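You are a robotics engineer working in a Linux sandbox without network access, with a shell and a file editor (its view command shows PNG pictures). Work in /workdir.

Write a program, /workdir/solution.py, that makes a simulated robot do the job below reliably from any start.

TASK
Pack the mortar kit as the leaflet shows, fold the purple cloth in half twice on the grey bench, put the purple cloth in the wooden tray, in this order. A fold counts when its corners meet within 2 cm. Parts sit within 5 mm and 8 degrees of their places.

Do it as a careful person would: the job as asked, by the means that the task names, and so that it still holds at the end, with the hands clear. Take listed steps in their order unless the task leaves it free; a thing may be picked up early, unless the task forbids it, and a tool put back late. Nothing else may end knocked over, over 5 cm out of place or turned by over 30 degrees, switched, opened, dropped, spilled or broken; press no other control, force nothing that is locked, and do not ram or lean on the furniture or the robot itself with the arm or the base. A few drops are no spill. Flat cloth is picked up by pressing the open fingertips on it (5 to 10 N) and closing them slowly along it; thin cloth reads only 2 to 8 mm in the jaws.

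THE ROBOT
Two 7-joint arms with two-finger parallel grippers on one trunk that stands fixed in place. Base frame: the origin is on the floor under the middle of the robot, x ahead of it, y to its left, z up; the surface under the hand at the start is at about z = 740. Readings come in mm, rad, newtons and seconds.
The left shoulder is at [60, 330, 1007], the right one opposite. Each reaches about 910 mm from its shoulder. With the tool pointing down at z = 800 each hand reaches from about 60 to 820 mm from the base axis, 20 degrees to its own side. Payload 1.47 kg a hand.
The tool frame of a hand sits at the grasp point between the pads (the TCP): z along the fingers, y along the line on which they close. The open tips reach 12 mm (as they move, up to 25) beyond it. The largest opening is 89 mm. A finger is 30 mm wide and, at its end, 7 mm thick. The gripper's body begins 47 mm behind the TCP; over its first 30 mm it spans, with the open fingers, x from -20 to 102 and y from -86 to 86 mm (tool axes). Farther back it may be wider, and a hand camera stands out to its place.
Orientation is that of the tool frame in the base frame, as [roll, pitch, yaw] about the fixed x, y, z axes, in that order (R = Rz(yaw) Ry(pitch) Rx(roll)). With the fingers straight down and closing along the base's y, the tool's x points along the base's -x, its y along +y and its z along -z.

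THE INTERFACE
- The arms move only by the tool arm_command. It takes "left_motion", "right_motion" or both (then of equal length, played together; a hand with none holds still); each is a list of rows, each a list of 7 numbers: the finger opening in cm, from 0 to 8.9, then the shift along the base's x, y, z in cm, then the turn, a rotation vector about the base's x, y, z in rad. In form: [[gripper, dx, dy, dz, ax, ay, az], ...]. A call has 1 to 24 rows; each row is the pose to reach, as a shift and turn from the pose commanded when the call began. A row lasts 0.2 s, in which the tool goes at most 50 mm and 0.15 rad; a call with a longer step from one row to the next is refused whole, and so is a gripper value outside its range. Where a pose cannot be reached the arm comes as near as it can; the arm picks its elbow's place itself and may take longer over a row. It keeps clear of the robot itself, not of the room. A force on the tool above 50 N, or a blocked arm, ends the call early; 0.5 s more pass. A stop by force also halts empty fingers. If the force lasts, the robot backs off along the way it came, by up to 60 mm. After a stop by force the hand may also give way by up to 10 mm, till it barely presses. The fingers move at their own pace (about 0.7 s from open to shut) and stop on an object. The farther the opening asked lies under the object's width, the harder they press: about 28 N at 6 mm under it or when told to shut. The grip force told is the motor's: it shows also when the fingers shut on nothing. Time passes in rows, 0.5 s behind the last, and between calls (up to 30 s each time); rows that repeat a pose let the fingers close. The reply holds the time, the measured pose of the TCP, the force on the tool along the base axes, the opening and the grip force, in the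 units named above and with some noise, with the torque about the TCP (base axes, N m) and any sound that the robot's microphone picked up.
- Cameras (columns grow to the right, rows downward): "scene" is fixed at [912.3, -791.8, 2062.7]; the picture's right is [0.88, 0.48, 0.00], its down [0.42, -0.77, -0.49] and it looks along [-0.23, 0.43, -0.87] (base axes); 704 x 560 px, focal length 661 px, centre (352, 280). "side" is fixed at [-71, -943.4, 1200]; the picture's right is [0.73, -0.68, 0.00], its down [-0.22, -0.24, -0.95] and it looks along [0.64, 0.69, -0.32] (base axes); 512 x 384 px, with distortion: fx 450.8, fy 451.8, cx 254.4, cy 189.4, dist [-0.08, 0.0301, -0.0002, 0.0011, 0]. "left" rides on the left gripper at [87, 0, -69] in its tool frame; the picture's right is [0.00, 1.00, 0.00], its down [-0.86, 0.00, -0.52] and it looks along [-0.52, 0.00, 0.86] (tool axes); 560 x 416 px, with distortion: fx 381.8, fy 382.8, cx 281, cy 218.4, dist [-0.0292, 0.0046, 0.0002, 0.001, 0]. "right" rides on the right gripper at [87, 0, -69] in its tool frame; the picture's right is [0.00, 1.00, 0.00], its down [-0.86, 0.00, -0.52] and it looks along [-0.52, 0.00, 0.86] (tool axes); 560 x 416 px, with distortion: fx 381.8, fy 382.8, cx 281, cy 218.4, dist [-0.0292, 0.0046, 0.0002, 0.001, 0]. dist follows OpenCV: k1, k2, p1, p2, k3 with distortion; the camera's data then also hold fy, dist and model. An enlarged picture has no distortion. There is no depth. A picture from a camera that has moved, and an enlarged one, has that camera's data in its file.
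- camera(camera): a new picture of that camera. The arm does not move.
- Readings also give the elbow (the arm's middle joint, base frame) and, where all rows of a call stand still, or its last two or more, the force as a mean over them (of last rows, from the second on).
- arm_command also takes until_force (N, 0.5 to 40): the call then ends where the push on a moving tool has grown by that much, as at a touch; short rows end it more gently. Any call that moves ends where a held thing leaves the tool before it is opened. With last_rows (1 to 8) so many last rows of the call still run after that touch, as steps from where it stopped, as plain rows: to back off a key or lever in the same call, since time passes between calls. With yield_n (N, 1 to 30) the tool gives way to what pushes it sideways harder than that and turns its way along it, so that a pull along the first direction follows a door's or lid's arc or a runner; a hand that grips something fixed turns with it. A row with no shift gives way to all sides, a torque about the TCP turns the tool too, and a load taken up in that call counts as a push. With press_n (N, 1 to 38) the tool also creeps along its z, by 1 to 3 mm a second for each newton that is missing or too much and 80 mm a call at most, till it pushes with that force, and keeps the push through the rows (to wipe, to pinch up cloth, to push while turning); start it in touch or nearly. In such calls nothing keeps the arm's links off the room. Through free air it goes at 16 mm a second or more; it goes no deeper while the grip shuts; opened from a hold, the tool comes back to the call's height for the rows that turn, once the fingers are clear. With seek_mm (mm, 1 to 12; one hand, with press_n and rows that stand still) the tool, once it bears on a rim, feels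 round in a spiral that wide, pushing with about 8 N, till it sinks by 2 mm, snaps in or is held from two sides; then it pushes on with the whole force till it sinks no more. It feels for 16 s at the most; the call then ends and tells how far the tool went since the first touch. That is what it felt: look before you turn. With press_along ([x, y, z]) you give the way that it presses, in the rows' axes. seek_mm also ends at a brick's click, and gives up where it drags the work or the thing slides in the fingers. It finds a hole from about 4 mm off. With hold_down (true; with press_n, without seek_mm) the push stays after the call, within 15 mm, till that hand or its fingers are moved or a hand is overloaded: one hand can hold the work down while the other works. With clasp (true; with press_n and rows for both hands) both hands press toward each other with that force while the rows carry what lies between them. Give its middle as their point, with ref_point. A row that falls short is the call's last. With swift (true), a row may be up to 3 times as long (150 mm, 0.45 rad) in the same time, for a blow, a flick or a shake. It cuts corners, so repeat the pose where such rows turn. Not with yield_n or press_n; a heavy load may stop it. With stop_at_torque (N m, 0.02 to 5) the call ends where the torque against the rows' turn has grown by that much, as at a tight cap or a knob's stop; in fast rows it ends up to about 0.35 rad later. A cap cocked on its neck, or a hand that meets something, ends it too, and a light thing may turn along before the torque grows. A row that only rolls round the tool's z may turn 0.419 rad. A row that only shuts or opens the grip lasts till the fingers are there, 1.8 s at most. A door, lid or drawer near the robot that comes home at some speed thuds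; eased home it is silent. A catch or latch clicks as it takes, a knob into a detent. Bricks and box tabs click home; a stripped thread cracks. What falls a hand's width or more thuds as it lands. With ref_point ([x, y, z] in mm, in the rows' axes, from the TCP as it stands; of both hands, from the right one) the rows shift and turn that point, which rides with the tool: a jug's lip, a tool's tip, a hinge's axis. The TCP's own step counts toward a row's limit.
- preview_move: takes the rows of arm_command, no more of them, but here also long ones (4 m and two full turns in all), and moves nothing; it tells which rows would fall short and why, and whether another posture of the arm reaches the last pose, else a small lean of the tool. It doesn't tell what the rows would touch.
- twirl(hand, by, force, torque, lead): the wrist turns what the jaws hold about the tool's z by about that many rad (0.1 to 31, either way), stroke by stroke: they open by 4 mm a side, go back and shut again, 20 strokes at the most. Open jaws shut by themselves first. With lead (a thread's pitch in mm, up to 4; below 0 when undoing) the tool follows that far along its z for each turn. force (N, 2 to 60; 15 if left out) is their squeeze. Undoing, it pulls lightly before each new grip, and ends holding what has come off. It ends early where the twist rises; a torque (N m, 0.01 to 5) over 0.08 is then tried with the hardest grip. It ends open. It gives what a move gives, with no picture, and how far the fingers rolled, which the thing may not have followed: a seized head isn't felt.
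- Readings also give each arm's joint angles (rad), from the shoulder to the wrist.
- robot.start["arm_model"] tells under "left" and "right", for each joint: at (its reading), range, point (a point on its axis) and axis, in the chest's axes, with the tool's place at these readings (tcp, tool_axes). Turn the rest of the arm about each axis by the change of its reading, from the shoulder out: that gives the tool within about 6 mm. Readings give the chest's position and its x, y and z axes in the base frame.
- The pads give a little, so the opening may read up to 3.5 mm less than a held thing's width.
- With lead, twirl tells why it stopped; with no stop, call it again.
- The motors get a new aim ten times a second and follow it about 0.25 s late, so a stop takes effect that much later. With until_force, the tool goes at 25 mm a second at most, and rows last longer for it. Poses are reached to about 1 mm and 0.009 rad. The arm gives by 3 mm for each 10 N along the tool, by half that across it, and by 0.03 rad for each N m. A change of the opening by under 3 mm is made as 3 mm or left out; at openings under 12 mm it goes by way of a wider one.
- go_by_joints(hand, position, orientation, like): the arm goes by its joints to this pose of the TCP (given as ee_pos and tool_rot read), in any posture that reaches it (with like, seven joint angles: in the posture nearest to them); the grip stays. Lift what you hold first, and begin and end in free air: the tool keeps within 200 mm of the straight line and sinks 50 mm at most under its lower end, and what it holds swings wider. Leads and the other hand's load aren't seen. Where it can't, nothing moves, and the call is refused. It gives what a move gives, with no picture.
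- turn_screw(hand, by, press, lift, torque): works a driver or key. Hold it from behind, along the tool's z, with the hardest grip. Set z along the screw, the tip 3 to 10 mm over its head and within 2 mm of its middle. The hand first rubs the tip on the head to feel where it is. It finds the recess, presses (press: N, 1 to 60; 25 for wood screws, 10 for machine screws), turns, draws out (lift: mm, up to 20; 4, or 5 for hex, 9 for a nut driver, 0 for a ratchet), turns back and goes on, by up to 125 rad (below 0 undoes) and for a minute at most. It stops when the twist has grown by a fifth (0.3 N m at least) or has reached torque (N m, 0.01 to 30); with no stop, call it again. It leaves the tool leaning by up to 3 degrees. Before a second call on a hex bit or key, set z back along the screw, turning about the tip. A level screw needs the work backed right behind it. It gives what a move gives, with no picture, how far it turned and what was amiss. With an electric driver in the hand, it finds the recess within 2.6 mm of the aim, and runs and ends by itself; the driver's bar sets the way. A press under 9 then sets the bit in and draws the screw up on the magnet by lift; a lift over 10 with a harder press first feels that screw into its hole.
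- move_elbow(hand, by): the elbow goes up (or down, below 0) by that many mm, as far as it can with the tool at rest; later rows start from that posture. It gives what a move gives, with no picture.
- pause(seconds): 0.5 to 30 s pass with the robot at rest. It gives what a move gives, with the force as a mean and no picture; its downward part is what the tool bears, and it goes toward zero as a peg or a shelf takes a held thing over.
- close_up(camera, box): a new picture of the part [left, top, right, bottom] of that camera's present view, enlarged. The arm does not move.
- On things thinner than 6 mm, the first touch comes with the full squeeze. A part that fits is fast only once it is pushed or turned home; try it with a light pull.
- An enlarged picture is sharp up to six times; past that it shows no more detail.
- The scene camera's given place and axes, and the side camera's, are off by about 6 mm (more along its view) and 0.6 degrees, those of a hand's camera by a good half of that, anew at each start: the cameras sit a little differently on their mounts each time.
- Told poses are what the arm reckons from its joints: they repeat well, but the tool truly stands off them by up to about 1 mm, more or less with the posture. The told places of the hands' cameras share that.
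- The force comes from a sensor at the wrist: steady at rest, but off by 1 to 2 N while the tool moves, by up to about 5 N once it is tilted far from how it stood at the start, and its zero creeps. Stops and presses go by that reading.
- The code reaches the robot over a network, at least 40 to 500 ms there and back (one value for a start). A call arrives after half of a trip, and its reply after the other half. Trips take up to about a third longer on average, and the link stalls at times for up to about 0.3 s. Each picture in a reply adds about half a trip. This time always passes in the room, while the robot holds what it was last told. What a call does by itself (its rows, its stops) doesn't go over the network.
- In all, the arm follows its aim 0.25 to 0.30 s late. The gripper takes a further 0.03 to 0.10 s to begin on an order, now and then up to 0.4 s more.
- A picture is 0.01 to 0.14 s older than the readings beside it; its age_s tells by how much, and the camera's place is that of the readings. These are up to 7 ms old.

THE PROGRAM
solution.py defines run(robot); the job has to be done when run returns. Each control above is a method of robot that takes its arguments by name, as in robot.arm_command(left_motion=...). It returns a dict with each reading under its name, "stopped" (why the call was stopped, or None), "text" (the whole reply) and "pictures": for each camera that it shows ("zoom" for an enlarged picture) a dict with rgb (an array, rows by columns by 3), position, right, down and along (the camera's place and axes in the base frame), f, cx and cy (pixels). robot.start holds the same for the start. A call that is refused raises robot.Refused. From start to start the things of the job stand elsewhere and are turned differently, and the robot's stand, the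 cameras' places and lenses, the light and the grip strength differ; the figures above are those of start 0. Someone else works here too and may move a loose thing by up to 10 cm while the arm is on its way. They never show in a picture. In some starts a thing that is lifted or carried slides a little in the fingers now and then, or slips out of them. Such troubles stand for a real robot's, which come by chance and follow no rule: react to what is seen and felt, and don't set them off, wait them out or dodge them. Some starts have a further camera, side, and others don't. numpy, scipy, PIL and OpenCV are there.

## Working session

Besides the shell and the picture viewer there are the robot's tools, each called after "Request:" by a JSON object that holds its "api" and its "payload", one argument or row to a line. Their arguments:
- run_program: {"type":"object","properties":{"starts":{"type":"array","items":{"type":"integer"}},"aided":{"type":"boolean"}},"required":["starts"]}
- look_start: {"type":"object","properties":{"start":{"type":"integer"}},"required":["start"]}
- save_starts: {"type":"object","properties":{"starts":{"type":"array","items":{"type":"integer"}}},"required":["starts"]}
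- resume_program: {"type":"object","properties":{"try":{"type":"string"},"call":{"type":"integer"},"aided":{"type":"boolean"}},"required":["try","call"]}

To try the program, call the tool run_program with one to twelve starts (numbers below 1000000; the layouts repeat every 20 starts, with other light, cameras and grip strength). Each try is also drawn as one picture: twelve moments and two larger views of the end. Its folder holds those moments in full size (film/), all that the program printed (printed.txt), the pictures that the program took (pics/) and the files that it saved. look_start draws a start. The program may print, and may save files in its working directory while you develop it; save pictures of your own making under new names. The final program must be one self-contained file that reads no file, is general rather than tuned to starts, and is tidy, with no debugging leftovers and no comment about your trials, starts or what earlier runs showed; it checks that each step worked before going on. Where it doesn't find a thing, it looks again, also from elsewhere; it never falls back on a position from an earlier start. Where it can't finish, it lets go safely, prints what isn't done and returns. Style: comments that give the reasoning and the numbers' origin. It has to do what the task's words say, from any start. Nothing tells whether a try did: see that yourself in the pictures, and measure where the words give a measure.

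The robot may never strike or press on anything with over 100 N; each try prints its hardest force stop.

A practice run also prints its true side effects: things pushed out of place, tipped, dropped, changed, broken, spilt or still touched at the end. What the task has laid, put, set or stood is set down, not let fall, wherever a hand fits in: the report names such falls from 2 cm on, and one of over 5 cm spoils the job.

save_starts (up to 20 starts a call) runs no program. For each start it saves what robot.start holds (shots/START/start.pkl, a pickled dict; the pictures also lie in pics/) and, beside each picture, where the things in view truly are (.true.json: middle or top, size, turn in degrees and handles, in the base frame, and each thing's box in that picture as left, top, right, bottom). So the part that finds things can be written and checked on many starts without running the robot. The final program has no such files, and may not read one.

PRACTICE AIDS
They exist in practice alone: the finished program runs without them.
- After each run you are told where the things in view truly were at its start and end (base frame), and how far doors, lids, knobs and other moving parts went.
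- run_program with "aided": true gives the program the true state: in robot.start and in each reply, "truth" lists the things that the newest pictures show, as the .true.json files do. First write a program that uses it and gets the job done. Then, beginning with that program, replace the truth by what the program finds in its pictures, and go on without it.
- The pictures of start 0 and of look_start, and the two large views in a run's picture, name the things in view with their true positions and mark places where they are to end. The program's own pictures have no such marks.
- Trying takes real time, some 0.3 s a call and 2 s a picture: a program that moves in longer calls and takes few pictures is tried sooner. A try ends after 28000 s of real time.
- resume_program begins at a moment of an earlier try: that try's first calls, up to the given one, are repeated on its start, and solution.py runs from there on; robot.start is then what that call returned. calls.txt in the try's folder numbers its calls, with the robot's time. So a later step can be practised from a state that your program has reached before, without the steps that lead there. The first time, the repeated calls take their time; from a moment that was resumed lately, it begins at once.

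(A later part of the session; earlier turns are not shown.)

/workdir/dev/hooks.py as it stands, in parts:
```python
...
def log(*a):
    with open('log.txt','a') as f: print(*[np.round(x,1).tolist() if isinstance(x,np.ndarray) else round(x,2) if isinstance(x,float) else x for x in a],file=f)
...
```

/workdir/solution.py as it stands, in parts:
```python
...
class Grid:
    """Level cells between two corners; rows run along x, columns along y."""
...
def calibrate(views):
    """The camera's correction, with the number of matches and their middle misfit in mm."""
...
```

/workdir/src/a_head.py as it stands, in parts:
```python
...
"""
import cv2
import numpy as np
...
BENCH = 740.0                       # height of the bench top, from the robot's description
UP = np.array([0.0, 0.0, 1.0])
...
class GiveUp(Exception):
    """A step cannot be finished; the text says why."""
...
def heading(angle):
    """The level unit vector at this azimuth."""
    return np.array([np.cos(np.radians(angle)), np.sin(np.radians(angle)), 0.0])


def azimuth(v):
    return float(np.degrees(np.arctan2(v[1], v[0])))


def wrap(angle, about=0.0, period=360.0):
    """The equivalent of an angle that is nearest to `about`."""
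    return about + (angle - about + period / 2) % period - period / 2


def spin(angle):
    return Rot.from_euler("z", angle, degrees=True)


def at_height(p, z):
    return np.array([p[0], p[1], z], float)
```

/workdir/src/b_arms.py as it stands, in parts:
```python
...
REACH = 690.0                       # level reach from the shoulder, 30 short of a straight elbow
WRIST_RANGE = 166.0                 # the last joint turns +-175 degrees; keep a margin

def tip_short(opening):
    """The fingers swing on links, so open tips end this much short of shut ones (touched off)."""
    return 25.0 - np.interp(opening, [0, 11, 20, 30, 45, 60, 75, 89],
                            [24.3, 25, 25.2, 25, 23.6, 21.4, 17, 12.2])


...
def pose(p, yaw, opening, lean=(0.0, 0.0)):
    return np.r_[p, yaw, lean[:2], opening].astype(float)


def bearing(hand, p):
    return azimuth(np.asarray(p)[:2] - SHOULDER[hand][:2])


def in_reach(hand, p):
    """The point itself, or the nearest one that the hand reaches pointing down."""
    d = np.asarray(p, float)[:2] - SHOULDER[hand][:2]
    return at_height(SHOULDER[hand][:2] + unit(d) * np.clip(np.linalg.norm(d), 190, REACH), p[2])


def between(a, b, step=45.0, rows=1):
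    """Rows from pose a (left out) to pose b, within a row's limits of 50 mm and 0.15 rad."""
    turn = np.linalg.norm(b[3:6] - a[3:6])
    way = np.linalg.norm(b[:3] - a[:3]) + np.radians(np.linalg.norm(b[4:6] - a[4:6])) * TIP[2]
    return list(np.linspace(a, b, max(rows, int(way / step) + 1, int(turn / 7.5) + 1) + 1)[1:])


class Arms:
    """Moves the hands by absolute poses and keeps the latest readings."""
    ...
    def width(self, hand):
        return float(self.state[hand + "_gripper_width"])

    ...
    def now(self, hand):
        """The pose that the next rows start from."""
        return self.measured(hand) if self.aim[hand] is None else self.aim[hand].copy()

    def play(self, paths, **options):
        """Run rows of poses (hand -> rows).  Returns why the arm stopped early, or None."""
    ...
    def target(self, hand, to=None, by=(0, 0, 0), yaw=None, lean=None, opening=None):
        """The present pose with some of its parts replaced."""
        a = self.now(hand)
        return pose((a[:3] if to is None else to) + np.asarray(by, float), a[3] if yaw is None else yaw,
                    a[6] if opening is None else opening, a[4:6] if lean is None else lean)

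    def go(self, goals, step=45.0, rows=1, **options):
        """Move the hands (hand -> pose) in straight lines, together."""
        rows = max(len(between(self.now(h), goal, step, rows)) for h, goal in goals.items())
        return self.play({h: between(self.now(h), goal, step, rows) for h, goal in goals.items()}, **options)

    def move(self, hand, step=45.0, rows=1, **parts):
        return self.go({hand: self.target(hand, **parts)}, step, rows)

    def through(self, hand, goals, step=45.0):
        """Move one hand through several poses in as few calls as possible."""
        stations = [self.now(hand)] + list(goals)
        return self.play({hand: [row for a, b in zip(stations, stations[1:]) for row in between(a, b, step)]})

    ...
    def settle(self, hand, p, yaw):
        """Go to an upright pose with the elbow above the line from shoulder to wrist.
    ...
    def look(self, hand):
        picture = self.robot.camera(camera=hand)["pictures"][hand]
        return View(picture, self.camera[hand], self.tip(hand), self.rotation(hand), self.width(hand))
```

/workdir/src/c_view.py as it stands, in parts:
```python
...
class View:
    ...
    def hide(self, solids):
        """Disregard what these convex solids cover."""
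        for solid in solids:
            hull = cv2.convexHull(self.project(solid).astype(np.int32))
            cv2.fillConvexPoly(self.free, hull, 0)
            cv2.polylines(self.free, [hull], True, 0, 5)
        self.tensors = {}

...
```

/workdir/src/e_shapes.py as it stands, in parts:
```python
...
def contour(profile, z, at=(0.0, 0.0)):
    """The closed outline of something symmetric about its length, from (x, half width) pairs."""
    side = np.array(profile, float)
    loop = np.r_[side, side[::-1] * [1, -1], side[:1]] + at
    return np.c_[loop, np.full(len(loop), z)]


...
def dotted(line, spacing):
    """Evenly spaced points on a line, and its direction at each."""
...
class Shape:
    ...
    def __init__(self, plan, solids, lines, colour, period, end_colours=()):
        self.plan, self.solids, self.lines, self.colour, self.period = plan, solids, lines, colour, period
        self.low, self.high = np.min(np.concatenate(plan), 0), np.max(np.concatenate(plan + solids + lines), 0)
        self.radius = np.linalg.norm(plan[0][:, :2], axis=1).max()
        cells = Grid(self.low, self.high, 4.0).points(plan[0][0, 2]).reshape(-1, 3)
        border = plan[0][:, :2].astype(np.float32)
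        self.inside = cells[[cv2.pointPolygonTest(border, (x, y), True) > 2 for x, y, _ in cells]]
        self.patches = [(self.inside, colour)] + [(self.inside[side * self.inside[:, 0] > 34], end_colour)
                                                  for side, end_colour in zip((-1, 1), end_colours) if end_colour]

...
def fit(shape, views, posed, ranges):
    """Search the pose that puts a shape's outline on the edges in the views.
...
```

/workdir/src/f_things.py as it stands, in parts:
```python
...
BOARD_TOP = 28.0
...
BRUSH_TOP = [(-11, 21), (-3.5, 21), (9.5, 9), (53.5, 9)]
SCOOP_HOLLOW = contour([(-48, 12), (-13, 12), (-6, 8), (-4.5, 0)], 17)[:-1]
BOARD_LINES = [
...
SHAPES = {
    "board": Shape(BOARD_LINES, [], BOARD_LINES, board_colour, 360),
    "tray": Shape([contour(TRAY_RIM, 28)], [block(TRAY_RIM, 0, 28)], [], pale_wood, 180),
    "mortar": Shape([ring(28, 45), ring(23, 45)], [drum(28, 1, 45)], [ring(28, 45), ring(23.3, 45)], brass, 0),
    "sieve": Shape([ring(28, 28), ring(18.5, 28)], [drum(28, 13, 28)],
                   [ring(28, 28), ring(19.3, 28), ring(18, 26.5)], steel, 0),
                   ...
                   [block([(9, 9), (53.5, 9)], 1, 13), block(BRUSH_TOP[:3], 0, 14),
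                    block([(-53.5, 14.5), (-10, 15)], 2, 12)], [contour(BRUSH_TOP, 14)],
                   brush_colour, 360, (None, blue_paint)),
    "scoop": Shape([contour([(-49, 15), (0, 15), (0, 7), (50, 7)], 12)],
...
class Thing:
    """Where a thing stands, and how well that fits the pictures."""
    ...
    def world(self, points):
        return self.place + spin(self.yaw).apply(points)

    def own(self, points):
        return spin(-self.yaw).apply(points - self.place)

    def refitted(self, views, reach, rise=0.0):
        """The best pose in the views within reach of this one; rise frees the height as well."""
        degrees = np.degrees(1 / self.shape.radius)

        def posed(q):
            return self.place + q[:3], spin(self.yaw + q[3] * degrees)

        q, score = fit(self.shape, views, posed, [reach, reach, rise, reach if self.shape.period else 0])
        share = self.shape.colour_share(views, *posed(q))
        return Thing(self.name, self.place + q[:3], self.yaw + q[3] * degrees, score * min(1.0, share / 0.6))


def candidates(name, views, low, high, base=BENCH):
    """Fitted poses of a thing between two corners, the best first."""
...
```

View /workdir/my/m.png

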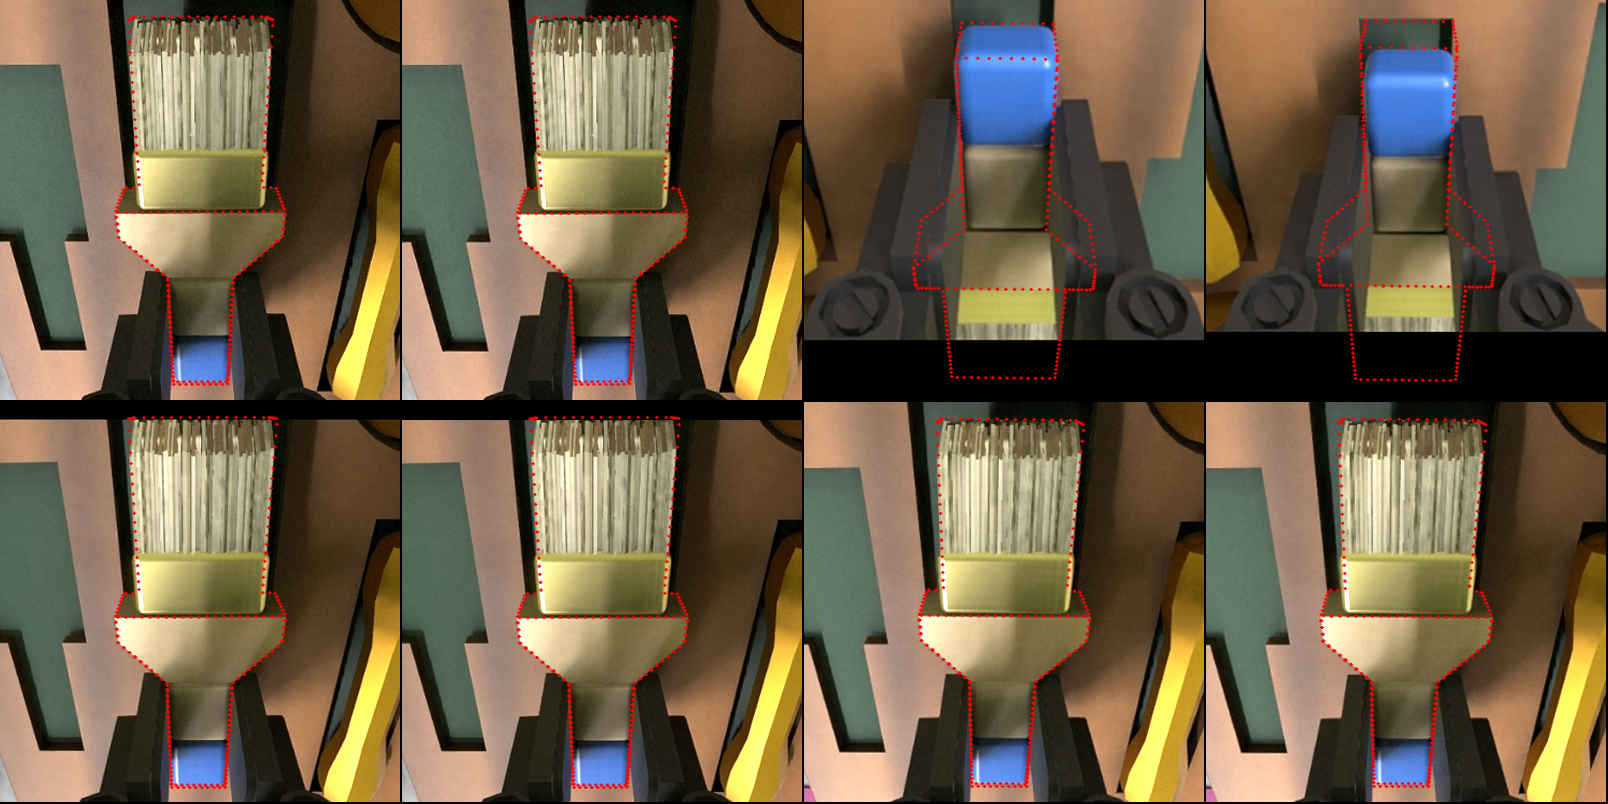

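```bash
cd /workdir; python3 - <<'E'
s=open('src/f_things.py').read()
s=s.replace("[contour(BRUSH_TOP, 14)],\n","[contour(BRUSH_TOP, 14), BRUSH_PAINT_EDGE],\n").replace("SCOOP_HOLLOW = ","BRUSH_PAINT_EDGE = np.array([(31.5, -9, 13.5), (31.5, 9, 13.5)])\nSCOOP_HOLLOW = ")
s=s.replace('''    def refitted(self''','''    def covers(self, point, margin=0.0):
        border = self.shape.plan[0][:, :2].astype(np.float32)
        return cv2.pointPolygonTest(border, tuple(self.own(point)[:2]), True) > -margin

    def top_points(self):
        """Points all over its footprint, at the height of its top."""
        points = np.r_[self.shape.inside, dotted(self.shape.plan[0], 4.0)[0]]
        points[:, 2] = self.shape.height
        return self.world(points)

    def refitted(self''')
open('src/f_things.py','w').write(s)
s=open('src/e_shapes.py').read()
s=s.replace("""        self.low, self.high = np.min(np.concatenate(plan), 0), np.max(np.concatenate(plan + solids + lines), 0)
""","""        self.height = np.concatenate(solids + lines)[:, 2].max()
""").replace("Grid(self.low, self.high, 4.0)","Grid(plan[0].min(0), plan[0].max(0), 4.0)")
open('src/e_shapes.py','w').write(s)
E
cat > src/g_scene.py <<'E'
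# ---------------------------------------------------------------------------- the scene

TRAVEL = BENCH + 115    # fingertips at this height pass over the full stack, which is 93 high
GOOD_FIT = 0.38         # the right thing in the right place scores 0.45 to 0.7

# Places of the left hand (x, y, yaw) from which it sees its side of the bench; the right hand
# mirrors them.  Opposite yaws serve the calibration.  The second round looks from elsewhere.
SURVEYS = [[(500, 330, -90), (480, 60, -90), (560, 150, 0), (480, 0, 90), (480, 380, 90)],
           [(560, 450, 20), (400, 330, -120), (640, 250, -30), (400, 120, 120), (560, -80, 0), (430, -120, 60)]]
SURVEY_HEIGHT = BENCH + 290     # above the leaflet, which is 266 high


def mirrored(hand, x, y, z):
    return np.array([x, y if hand == "left" else -y, z], float)


def hand_boxes(opening):
    """Boxes round the fingers and the gripper: back, front, half width, underside, from the tips."""
    return [(-15, 15, opening / 2 + 8, 0), (-15, 15, opening / 2 + 20, 14), (-56, 102, 86, 68)]


def box_gaps(tip, yaw, boxes, points):
    """For each box and point: their level distance, and the point's height over the underside."""
    x, y, z = spin(-yaw).apply(points - tip).T
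    back, front, half, underside = np.array(boxes, float).T[:, :, None]
    return np.maximum(np.maximum(back - x, x - front), np.abs(y) - half), z - underside


class Scene:
    """The things on the bench as last seen."""

    def __init__(self, arms):
        self.arms = arms
        self.things = {}

    def park(self, hand):
        """Put a hand out of the other's way, in a good posture."""
        self.rise(hand, SURVEY_HEIGHT - 90)
        self.arms.settle(hand, mirrored(hand, 400, 480, SURVEY_HEIGHT - 40), 0.0)

    def rise(self, hand, height=TRAVEL):
        tip = self.arms.tip(hand)
        if tip[2] < height - 2:
            self.arms.move(hand, to=at_height(tip, height), step=30.0)

    def travel(self, hand, goal):
        """Go to a pose by way of the travelling height."""
        start = self.arms.now(hand)
        over = [np.r_[p[:2], max(p[2], TRAVEL), p[3:]] for p in (start, goal)]
        why = self.arms.through(hand, over + [goal])
        if why:
            self.rise(hand)
        return why is None

    def survey(self, hand, attempt=0):
        self.rise(hand, SURVEY_HEIGHT)
        views = []
        for x, y, yaw in SURVEYS[attempt % 2]:
            self.arms.move(hand, to=mirrored(hand, x, y, SURVEY_HEIGHT),
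                           yaw=yaw if hand == "left" else -yaw, lean=(0, 0), opening=89)
            views.append(self.arms.look(hand))
        return views

    def find(self, name, views, around=None, reach=140.0):
        """Look for a thing in the views, everywhere or round a place.  Returns whether it was found."""
        low, high = ((220, -640), (780, 640)) if around is None else (around[:2] - reach, around[:2] + reach)
        others = [thing for other, thing in self.things.items() if other != name]
        found = [thing for thing in candidates(name, views, low, high)
                 if not any(other.covers(thing.place, 4.0) for other in others)]
        board = self.things.get("board")
        if board and name in PARTS and (around is None or board.covers(around, reach)):
            # A part may also lie on the board, in its place or, after a slip, anywhere.
            for base in {BOARD_TOP, PARTS[name].seat[2]}:
                for thing in candidates(name, views, board.place - 115, board.place + 115, BENCH + base)[:2]:
                    if board.covers(thing.place) and thing.score > 0.2:
                        found.append(thing.refitted(views, 4.0, rise=6.0) if len(views) > 1 else thing)
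        best = max(found, key=lambda thing: thing.score, default=None)
        if best is None or best.score < GOOD_FIT:
            return False
        self.things[name] = best
        return True

    def search(self, name, hand):
        """Find a thing that is not where it was expected, from both rounds of places if need be."""
        for attempt in range(3):
            if self.find(name, self.survey(hand, attempt)):
                return
        raise GiveUp(f"the {name} cannot be found")

    def first_look(self):
        """Calibrate both cameras and find the tray, the board and the parts."""
        views = {}
        for hand in ("left", "right"):
            self.arms.settle(hand, mirrored(hand, 500, 330, SURVEY_HEIGHT), -90.0 if hand == "left" else 90.0)
        for hand in ("right", "left"):
            views[hand] = self.survey(hand)
            calibrate(self.arms.camera[hand], views[hand])
            if hand == "right":
                self.park(hand)
        self.find("tray", views["right"])
        # Each find rules its place out for the next, so the least mistakable things come first.
        for name in ("board", "mortar", "cover", "sieve", "pestle", "brush", "scoop"):
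            if not self.find(name, views["left"]):
                self.search(name, "left")

    def obstacles(self, *but):
        return np.concatenate([thing.top_points() for name, thing in self.things.items() if name not in but])


E
cat > src/h_kit.py <<'E'
# ---------------------------------------------------------------------------- packing the kit

Part = namedtuple("Part", "width grip seat rim")
# In the leaflet's order.  width: across the jaws.  grip: the fingertips' place on the part (x, z),
# near its balance and just above where its seat's rim will be.  seat: its place on the board.
# rim: the height of the edge that it has to pass on its way in.
PARTS = {
    "mortar": Part(56, (0, 20), (-66.6, 49.6, 12), BOARD_TOP),
    "sieve": Part(56, (0, 16), (-66.6, 49.6, 43), 57),
    "cover": Part(18, (0, 15), (-66.6, 49.6, 64), 71),
    "pestle": Part(15, (0, 6.5), (37.5, 52.6, 19), BOARD_TOP),
    "brush": Part(19, (25, 6), (8.3, -9.3, 23), BOARD_TOP),
    "scoop": Part(30, (-15, 6), (17.7, -62.3, 23), BOARD_TOP),
}
JAW_ROOM = 16.0     # the jaws open this much wider than the part
SQUEEZE = 10.0      # ordering this much less than its width gives the full 28 N


class Packer:
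    """Packs the kit with the left hand, on whose side it lies."""

    hand = "left"

    def __init__(self, scene):
        self.scene, self.arms, self.things = scene, scene.arms, scene.things
        self.packed = []

    def pack_all(self):
        self.measure_board()
        for name in PARTS:
            self.pack(name)

    def pack(self, name):
        """Move a part until it is seen in its place; it may be moved away or slip on the way."""
        for _ in range(10):
            part = self.hover_over(name)
            if self.seated(part):
                self.packed.append(name)
                return
            if self.pick(part):
                self.place(part)
        raise GiveUp(f"the {name} will not go into its place")

    def seat(self, name):
        board = self.things["board"]
        return Thing(name, board.world(PARTS[name].seat), board.yaw)

    def seated(self, part):
        """Well inside the task's 5 mm and 8 degrees; a part left on a rim stands 5 or more too high."""
        seat, period = self.seat(part.name), part.shape.period
        off = part.place - seat.place
        return (np.hypot(off[0], off[1]) < 3.8 and abs(off[2]) < 2.2
                and (not period or abs(wrap(part.yaw - seat.yaw, 0, period)) < 5))

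    def move_board(self, board):
        """Take a new pose of the board; what is packed goes with it."""
        self.things["board"] = board
        self.things.update({name: self.seat(name) for name in self.packed})

    def measure_board(self):
        """Fit the board from close by and from opposite sides.

        The mean of the two fits is its place.  Half their difference is what the camera is still
        off by at this range, as that error turns with the hand.
        """
        for _ in range(3):
            board, views = self.things["board"], []
            for yaw in wrap(board.yaw, -90, 180) + np.array([0.0, 180.0]):
                self.scene.travel(self.hand, pose(at_height(board.place + 15 * heading(yaw), TRAVEL), yaw, 89))
                views.append(self.arms.look(self.hand))
                self.hide_packed(views[-1])
            first, second = (board.refitted([view], 6.0) for view in views)
            error = (first.place - second.place) / 2
            if min(first.score, second.score) > GOOD_FIT and np.linalg.norm(error) < 4:
                self.arms.camera[self.hand].mount[:3] -= views[0].told_axes.T @ error
                return self.move_board(Thing("board", first.place - error, (first.yaw + second.yaw) / 2))
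            self.scene.search("board", self.hand)
            self.move_board(self.things["board"])
        raise GiveUp("the board cannot be measured")

    def hide_packed(self, view):
        view.hide([self.things[name].world(solid) for name in self.packed for solid in SHAPES[name].solids])

    def grasp(self, part):
        """The hand's pose for gripping a part, turned so that it keeps clear of the neighbours."""
        spec = PARTS[part.name]
        tip = part.world([spec.grip[0], 0, spec.grip[1] - tip_short(spec.width)])
        ahead, opening = bearing(self.hand, tip), spec.width + JAW_ROOM
        if part.shape.period == 0:
            # The camera's side is best turned away from the leaflet and the wall.
            choices = [(yaw, abs(yaw + 90) / 100) for yaw in np.arange(-135.0, 91.0, 15.0)]
        elif part.shape.period == 180:
            choices = [(yaw, abs(yaw - ahead) / 100) for yaw in wrap(part.yaw + np.array([0, 180]), ahead)]
        else:
            # The camera sees more of a held brush or scoop from its working end.
            choices = [(wrap(part.yaw + 180, ahead), 0), (wrap(part.yaw, ahead), 1)]
        points = self.scene.obstacles(part.name)

        def merit(choice):
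            gap, over = box_gaps(tip, choice[0], hand_boxes(opening), points)
            return np.min(gap[over > -2], initial=10.0) - choice[1]

        yaw = max((choice for choice in choices if abs(choice[0] - ahead) < WRIST_RANGE), key=merit)[0]
        return pose(tip, yaw, opening)

    def hover_over(self, name):
        """Bring the hand over a part, turned as for the grip, and measure the part from there."""
        for _ in range(6):
            guess = self.things[name]
            grasp = self.grasp(guess)
            yaws = [grasp[3]]
            if guess.place[2] > BENCH + 4:
                # Its height is unknown, which takes a second line of sight.
                yaws.insert(0, grasp[3] - 80 * np.sign(grasp[3] - bearing(self.hand, grasp)))
            views = []
            for yaw in yaws:
                above = guess.place + UP * (guess.shape.height + 55) - 8 * heading(yaw)
                self.scene.travel(self.hand, pose(in_reach(self.hand, above), yaw, 89))
                views.append(self.arms.look(self.hand))
            if not self.scene.find(name, views, guess.place):
                self.look_wider(name)
                continue
            part = self.things[name]
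            if np.linalg.norm(part.place - guess.place) < 12 and (len(views) > 1 or part.place[2] == BENCH):
                return part
        raise GiveUp(f"the {name} cannot be measured")

    def look_wider(self, name):
        """Look for a part from higher up and from two sides, and failing that all over the bench."""
        place, views = self.things[name].place, []
        for yaw in (-70.0, 30.0):
            above = in_reach(self.hand, at_height(place + 60 * heading(yaw), BENCH + 200))
            self.scene.travel(self.hand, pose(above, yaw, 89))
            views.append(self.arms.look(self.hand))
        if not self.scene.find(name, views, place, 200.0):
            self.scene.search(name, self.hand)

    def holds(self, name):
        return abs(self.arms.width(self.hand) - PARTS[name].width) < 4

    def let_go(self, name):
        self.arms.move(self.hand, opening=PARTS[name].width + JAW_ROOM - 4, rows=3)
        self.arms.move(self.hand, by=UP * 35, step=15.0)

    def pick(self, part):
        """Grip a part.  Returns whether it is in the jaws as planned."""
        arms, hand, grasp = self.arms, self.hand, self.grasp(part)
        top = part.place[2] + part.shape.height
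        arms.through(hand, [np.r_[grasp[:2], height, grasp[3:]] for height in (top + 40, top + 6)], step=30.0)
        # The last stretch stops at a touch, in case the part has been moved under a finger.
        arms.go({hand: grasp}, step=5.0, until_force=8.0)
        if np.linalg.norm(arms.tip(hand) - grasp[:3]) > 4:
            arms.move(hand, by=UP * 35)
            return False
        arms.go({hand: grasp})
        arms.move(hand, opening=PARTS[part.name].width - SQUEEZE, rows=5)
        if not self.holds(part.name):
            self.let_go(part.name)
        return self.holds(part.name)

    def carry_rows(self, part, offset, goal):
        """Rows that take a held part to a pose as low as the things on the way allow.

        The straight way competes with ways round, as it is safer to pass the stack than to cross it.
        offset: the part's origin in the hand's level axes.
        """
        start, points = self.arms.now(self.hand), self.scene.obstacles(part.name)
        length, half = part.shape.plan[0][:, :2].max(0)
        boxes = hand_boxes(PARTS[part.name].width) + [(offset[0] - length, offset[0] + length, half, offset[2])]
        lowest = BENCH + 14 - offset[2]
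        best = None
        for side in range(0, 360, 45):
            turned = np.r_[in_reach(self.hand, goal[:3] + 110 * heading(side)), goal[3:]]
            rows = np.array(between(start, turned, 20.0) + between(turned, goal, 20.0))
            for row in rows:
                gap, over = box_gaps(row[:3], row[3], boxes, points)
                row[2] = max(lowest, row[2] + np.max(over[gap < 10], initial=-np.inf) + 9)
            # Rise ahead of an obstacle and sink after it, by at most 15 a row.
            steps = np.abs(np.subtract.outer(np.arange(len(rows)), np.arange(len(rows))))
            rows[:, 2] = (rows[:, 2] - 15 * np.maximum(steps - 1, 0)).max(axis=1)
            cost = (np.square(rows[:, 2] - lowest + 30) * np.linalg.norm(np.diff(
                np.r_[[start], rows][:, :2], axis=0), axis=1)).sum()
            if best is None or cost < best[0]:
                best = cost, rows
        rows = list(best[1])
        return between(start, np.r_[start[:2], rows[0][2], start[3:]], 15.0) + rows + between(rows[-1], goal)

    def in_hand(self, part, offset, twist, view):
        """The held part's place and turn.  It may have slid along or down the jaws, or pitched."""
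        yaw = self.arms.now(self.hand)[3]
        along, across = heading(yaw), heading(yaw + 90)

        def posed(q):
            pitch = Rot.from_rotvec(across * q[3] / 50)
            shift = q[0] * along + q[1] * across + q[2] * UP
            return view.tip + shift + pitch.apply(spin(yaw).apply(offset)), pitch * spin(yaw + twist)

        # One view tells a slide from the pose of the grip only roughly, so it has to fit clearly better.
        unmoved = fit(part.shape, [view], posed, [1, 1.5, 0, 0])[1]
        q, score = fit(part.shape, [view], posed, [9, 1.5, 9, 6])
        return posed(q * [1, 0, 1, 1] if score > max(unmoved + 0.07, GOOD_FIT) else np.zeros(4))

    def place(self, part):
        """Carry the gripped part to its seat and set it down; leaves a guess of where it ends."""
        arms, hand, name, spec = self.arms, self.hand, part.name, PARTS[part.name]
        yaw = arms.now(hand)[3]
        offset = spin(-yaw).apply(part.place - arms.tip(hand)) * [1, 0, 1]    # the jaws centre it
        twist = 180 * round((part.yaw - yaw) / 180)
        for _ in range(3):
            seat = self.seat(name)
            if part.shape.period:
                yaw = wrap(seat.yaw - twist, bearing(hand, seat.place), part.shape.period)
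            else:
                yaw = -90.0
            above = at_height(seat.place, BENCH + spec.rim + 11) - spin(yaw).apply(offset)
            why = arms.play({hand: self.carry_rows(part, offset, pose(above, yaw, spec.width - SQUEEZE))})
            if not self.holds(name):
                # It slipped out a little way back: the arm stops some 0.3 s after the fact.
                self.things[name] = Thing(name, at_height(arms.tip(hand), BENCH), arms.now(hand)[3] + twist)
                self.scene.rise(hand)
                return self.look_wider(name)
            if why:
                continue
            view = arms.look(hand)
            place, turn = self.in_hand(part, offset, twist, view)
            body = place + turn.apply(np.concatenate(part.shape.solids))
            view.hide([body])
            self.hide_packed(view)
            board = self.things["board"].refitted([view], 3.0)
            if board.score > GOOD_FIT:
                self.move_board(board)
                return self.set_down(name, place + turn.apply(UP * 4) - view.tip)
            self.measure_board()
        raise GiveUp(f"the {name} cannot be brought to its place")

    def set_down(self, name, offset):
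        """Lower the held part by touch, feeling round for the way in if it meets the rim."""
        arms, hand, spec, seat = self.arms, self.hand, PARTS[name], self.seat(name)
        yaw = arms.now(hand)[3]
        home = seat.place + UP * 4 - offset
        on_rim = home[2] + spec.rim - spec.seat[2]
        # The clearance is 1.7 or more each way, so steps of 1.8 cannot miss it.
        for along, across in ((0, 0), (1.8, 0), (-1.8, 0), (0, 1.5), (0, -1.5), (3.6, 0), (-3.6, 0), (0, 0)):
            aim = home + along * heading(yaw) + across * heading(yaw + 90)
            arms.move(hand, to=at_height(aim, max(on_rim + 5, arms.tip(hand)[2])))
            arms.go({hand: arms.target(hand, to=aim - UP * 4)}, step=2.0, until_force=3.0)
            if arms.tip(hand)[2] < on_rim - 2.5 or not self.holds(name):
                break
            arms.move(hand, by=UP * 5)
        self.let_go(name)
        self.things[name] = seat


E
sed -i 's/^import cv2$/from collections import namedtuple\n\nimport cv2/' src/a_head.py; sed -i 's/^WRIST_RANGE = 166.0 /WRIST_RANGE = 155.0 /' src/b_arms.py
cat >> dev/hooks.py <<'E'
NAMES=dict(mortar='brass mortar',sieve='cup sieve',cover='knobbed cover',pestle='brass pestle',brush='small brush',scoop='powder scoop',board='kit board',tray='wooden tray')
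def err(t):
    T=TRUTH.get(NAMES[t.name])
    if not T: return t.name,t.place,t.yaw,t.score
    return t.name,'err',t.place-at_height(T['centre'],T['foot_top_z'][0]),float(wrap(t.yaw-T['yaw'],0,t.shape.period if t.name!='tray' else 90)) if t.shape.period else 0,'z',T['foot_top_z'][0],'tilt',T['tilt'],'score',t.score
def traced(cls,name,show=lambda self,r,*a:()):
    f=getattr(cls,name)
    def g(self,*a,**k):
        r=f(self,*a,**k); log(round(self.arms.state['t']),name,*show(self,r,*a)); return r
    setattr(cls,name,g)
traced(Scene,'find',lambda s,r,n,*a:err(s.things[n]) if r else (n,'NOT FOUND'))
traced(Packer,'measure_board',lambda s,r:(*err(s.things['board']),s.arms.camera['left'].mount[:3]))
traced(Packer,'pick',lambda s,r,p:(p.name,r,s.arms.now('left')[3],s.arms.width('left')))
traced(Packer,'in_hand',lambda s,r,p,o,tw,v:('slide',spin(-s.arms.now('left')[3]).apply(r[0]-v.tip)-o,*err(Thing(p.name,r[0],azimuth(r[1].apply([1,0,0]))))))
traced(Packer,'move_board',lambda s,r,b:err(b))
traced(Packer,'seated',lambda s,r,p:(r,p.place-s.seat(p.name).place) if p.place[2]>741 else ())
_go=Arms.go
def go_logged(self,goals,*a,**k):
    r=_go(self,goals,*a,**k)
    if k.get('until_force'): log('   touch',*[self.tip(h) for h in goals],bool(r))
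    return r
Arms.go=go_logged
E
cat > dev/k2.py <<'E'
def run(robot):
    scene=Scene(Arms(robot))
    try: scene.first_look(); Packer(scene).pack_all()
    except GiveUp as e: log('GIVEUP',e); print(e)
E
cat src/*.py dev/hooks.py dev/k2.py > solution.py
```

```text
(no output)
```

Request:
{"api": "run_program", "payload": {
  "starts": [25,30],
  "aided": true
}}

```text
start 25: the program ran to its end; ended at 276 s after 131 calls; force stops 0; side effects: none; picture: runs/032_start25/film.png
truly, at the start (base frame, mm): brass mortar middle [502.0, 554.0, 762.0], turned 138.0 degrees; cup sieve middle [370.0, 390.0, 754.0], turned 82.0 degrees; knobbed cover middle [381.0, 518.0, 754.0], turned -54.0 degrees; brass pestle middle [275.0, 330.0, 751.0], turned -92.0 degrees; small brush middle [412.0, 248.0, 747.0], turned -106.0 degrees; powder scoop middle [337.0, 135.0, 748.0], turned 90.0 degrees; purple cloth middle [591.0, 18.0, 741.0], its own corners [[435.0, -160.0, 741.0], [718.0, -174.0, 741.0], [741.0, 189.0, 741.0], [458.0, 202.0, 741.0]], 100% lying open; grey bench top [620.0, 0.0, 740.0], turned -90.0 degrees; wipe tray top [550.0, -375.0, 745.0], turned -71.0 degrees; kit board middle [587.0, 328.0, 754.0], turned -90.0 degrees; wooden tray middle [550.0, -375.0, 755.0], turned -71.0 degrees
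truly, at the end (base frame, mm): brass mortar middle [637.0, 394.0, 774.0], turned 138.0 degrees; cup sieve middle [637.0, 395.0, 797.0], turned 79.0 degrees; knobbed cover middle [637.0, 394.0, 818.0], turned -56.0 degrees; brass pestle middle [640.0, 288.0, 770.0], turned 90.0 degrees; small brush middle [577.0, 321.0, 770.0], turned -90.0 degrees; powder scoop middle [524.0, 308.0, 771.0], turned -90.0 degrees; purple cloth middle [591.0, 18.0, 741.0], its own corners [[435.0, -160.0, 741.0], [718.0, -174.0, 741.0], [741.0, 189.0, 741.0], [458.0, 202.0, 741.0]], 100% lying open; grey bench top [620.0, 0.0, 740.0], turned -90.0 degrees; wipe tray top [550.0, -375.0, 745.0], turned -71.0 degrees; kit board middle [587.0, 328.0, 754.0], turned -90.0 degrees; kit leaflet middle [804.0, 410.0, 873.0], turned -85.0 degrees; wooden tray middle [550.0, -375.0, 755.0], turned -71.0 degrees

start 30: the program ran to its end; ended at 358 s after 171 calls; force stops 0; side effects: none; picture: runs/032_start30/film.png
truly, at the start (base frame, mm): brass mortar middle [491.0, 503.0, 762.0], turned 29.0 degrees; cup sieve middle [357.0, 312.0, 754.0], turned -93.0 degrees; knobbed cover middle [399.0, 228.0, 754.0], turned 104.0 degrees; brass pestle middle [344.0, 501.0, 751.0], turned -179.0 degrees; small brush middle [277.0, 216.0, 747.0], turned -86.0 degrees; powder scoop middle [311.0, 83.0, 748.0], turned 82.0 degrees; purple cloth middle [524.0, -45.0, 741.0], its own corners [[366.0, -222.0, 741.0], [649.0, -238.0, 741.0], [675.0, 124.0, 741.0], [393.0, 140.0, 741.0]], 100% lying open; grey bench top [570.0, -50.0, 740.0], turned -90.0 degrees; wipe tray top [448.0, -407.0, 745.0], turned -102.0 degrees; kit board middle [537.0, 278.0, 754.0], turned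 -90.0 degrees; kit leaflet middle [803.0, 294.0, 873.0], turned -95.0 degrees; wooden tray middle [448.0, -407.0, 755.0], turned -102.0 degrees
truly, at the end (base frame, mm): brass mortar middle [589.0, 325.0, 774.0], turned -52.0 degrees; cup sieve middle [589.0, 326.0, 797.0], turned 176.0 degrees; knobbed cover middle [588.0, 325.0, 818.0], turned 44.0 degrees; brass pestle middle [583.0, 220.0, 770.0], turned 86.0 degrees; small brush middle [524.0, 255.0, 770.0], turned -94.0 degrees; powder scoop middle [470.0, 250.0, 771.0], turned -94.0 degrees; purple cloth middle [524.0, -45.0, 741.0], its own corners [[366.0, -222.0, 741.0], [649.0, -238.0, 741.0], [675.0, 124.0, 741.0], [393.0, 140.0, 741.0]], 100% lying open; grey bench top [570.0, -50.0, 740.0], turned -90.0 degrees; wipe tray top [448.0, -407.0, 745.0], turned -102.0 degrees; kit board middle [533.0, 263.0, 754.0], turned -94.0 degrees; wooden tray middle [448.0, -407.0, 755.0], turned -102.0 degrees; kit leaflet middle [803.0, 294.0, 873.0], turned -95.0 degrees
```

```bash
cd /workdir; head -48 runs/032_start30/log.txt | cut -c1-170
```

```text
38 find tray err [-0.6, -0.8, 0.0] 0.22 z 740.0 tilt 0 score 0.55
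38 find board err [-0.1, -0.8, 0.0] 0.07 z 740.0 tilt 0 score 0.6
38 find mortar err [0.4, 0.9, 0.0] 0 z 740.0 tilt 0 score 0.62
38 find cover err [-0.3, 0.2, 0.0] 0 z 740.0 tilt 0 score 0.57
38 find sieve err [-0.1, 0.1, 0.0] 0 z 740.0 tilt 0 score 0.59
38 find pestle err [-1.0, 0.3, 0.0] 0.19 z 740.0 tilt 0 score 0.71
38 find brush err [-0.9, -0.4, 0.0] 0.65 z 740.0 tilt 0 score 0.49
38 find scoop err [-0.8, -0.7, 0.0] 0.65 z 740.0 tilt 0 score 0.49
81 move_board board err [0.1, -0.3, 0.0] 0.01 z 740.0 tilt 0 score 1.0
81 measure_board board err [0.1, -0.3, 0.0] 0.01 z 740.0 tilt 0 score 1.0 [0.3, -1.1, -4.3]
89 find mortar err [0.2, 0.4, 0.0] 0 z 740.0 tilt 0 score 0.62
89 seated
   touch [491.2, 503.5, 757.0] False
96 pick mortar True -90.0 55.6
100 in_hand slide [0.0, 0.0, 0.0] mortar err [0.1, -23.3, 28.6] 0 z 753.0 tilt 65 score 1.0
109 move_board board err [0.6, 3.1, 0.0] -0.48 z 740.0 tilt 0 score 1.0
109 measure_board board err [0.6, 3.1, 0.0] -0.48 z 740.0 tilt 0 score 1.0 [0.4, -1.1, -4.3]
126 find mortar err [-0.2, -0.1, 0.0] 0 z 740.0 tilt 0 score 0.63
131 find mortar err [0.1, 0.1, 0.0] 0 z 740.0 tilt 0 score 0.62
131 seated
   touch [611.9, 458.4, 756.9] False
138 pick mortar True -90.0 55.6
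141 in_hand slide [0.0, 0.0, 0.0] mortar err [-1.3, -0.1, -0.6] 0 z 779.0 tilt 0 score 1.0
141 move_board board err [0.8, -0.0, 0.0] -0.48 z 740.0 tilt 0 score 0.64
   touch [588.4, 324.2, 769.2] True
156 find mortar err [-0.5, -0.5, 0.5] 0 z 752.0 tilt 0 score 0.65
156 seated True [0.1, -1.0, 0.5]
160 find sieve err [0.3, 0.6, 0.0] 0 z 740.0 tilt 0 score 0.49
160 seated
   touch [357.8, 312.4, 753.3] False
170 pick sieve False -90.0 68.0
172 find sieve err [-0.1, -0.2, 0.0] 0 z 740.0 tilt 0 score 0.61
176 find sieve err [-0.2, -0.3, 0.0] 0 z 740.0 tilt 0 score 0.65
176 seated
   touch [324.5, 256.8, 753.1] False
183 pick sieve True 0.0 55.6
188 in_hand slide [0.0, -0.0, 0.0] sieve err [0.2, -0.4, 0.6] 0 z 807.0 tilt 0 score 1.0
188 move_board board err [0.7, -0.2, 0.0] -0.44 z 740.0 tilt 0 score 0.65
   touch [588.7, 325.9, 795.6] True
204 find sieve err [-0.4, -0.4, 0.5] 0 z 783.0 tilt 0 score 0.63
204 seated True [0.3, 0.2, 0.5]
208 find cover err [-0.5, 0.7, 0.0] 0 z 740.0 tilt 0 score 0.58
208 seated
   touch [398.2, 228.6, 755.1] False
214 pick cover True -30.0 18.1
218 in_hand slide [0.0, -0.0, 0.0] cover err [-0.5, 0.2, 0.4] 0 z 822.0 tilt 0 score 1.0
218 move_board board err [0.5, -0.3, 0.0] -0.48 z 740.0 tilt 0 score 0.65
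   touch [588.4, 325.3, 819.1] True
```

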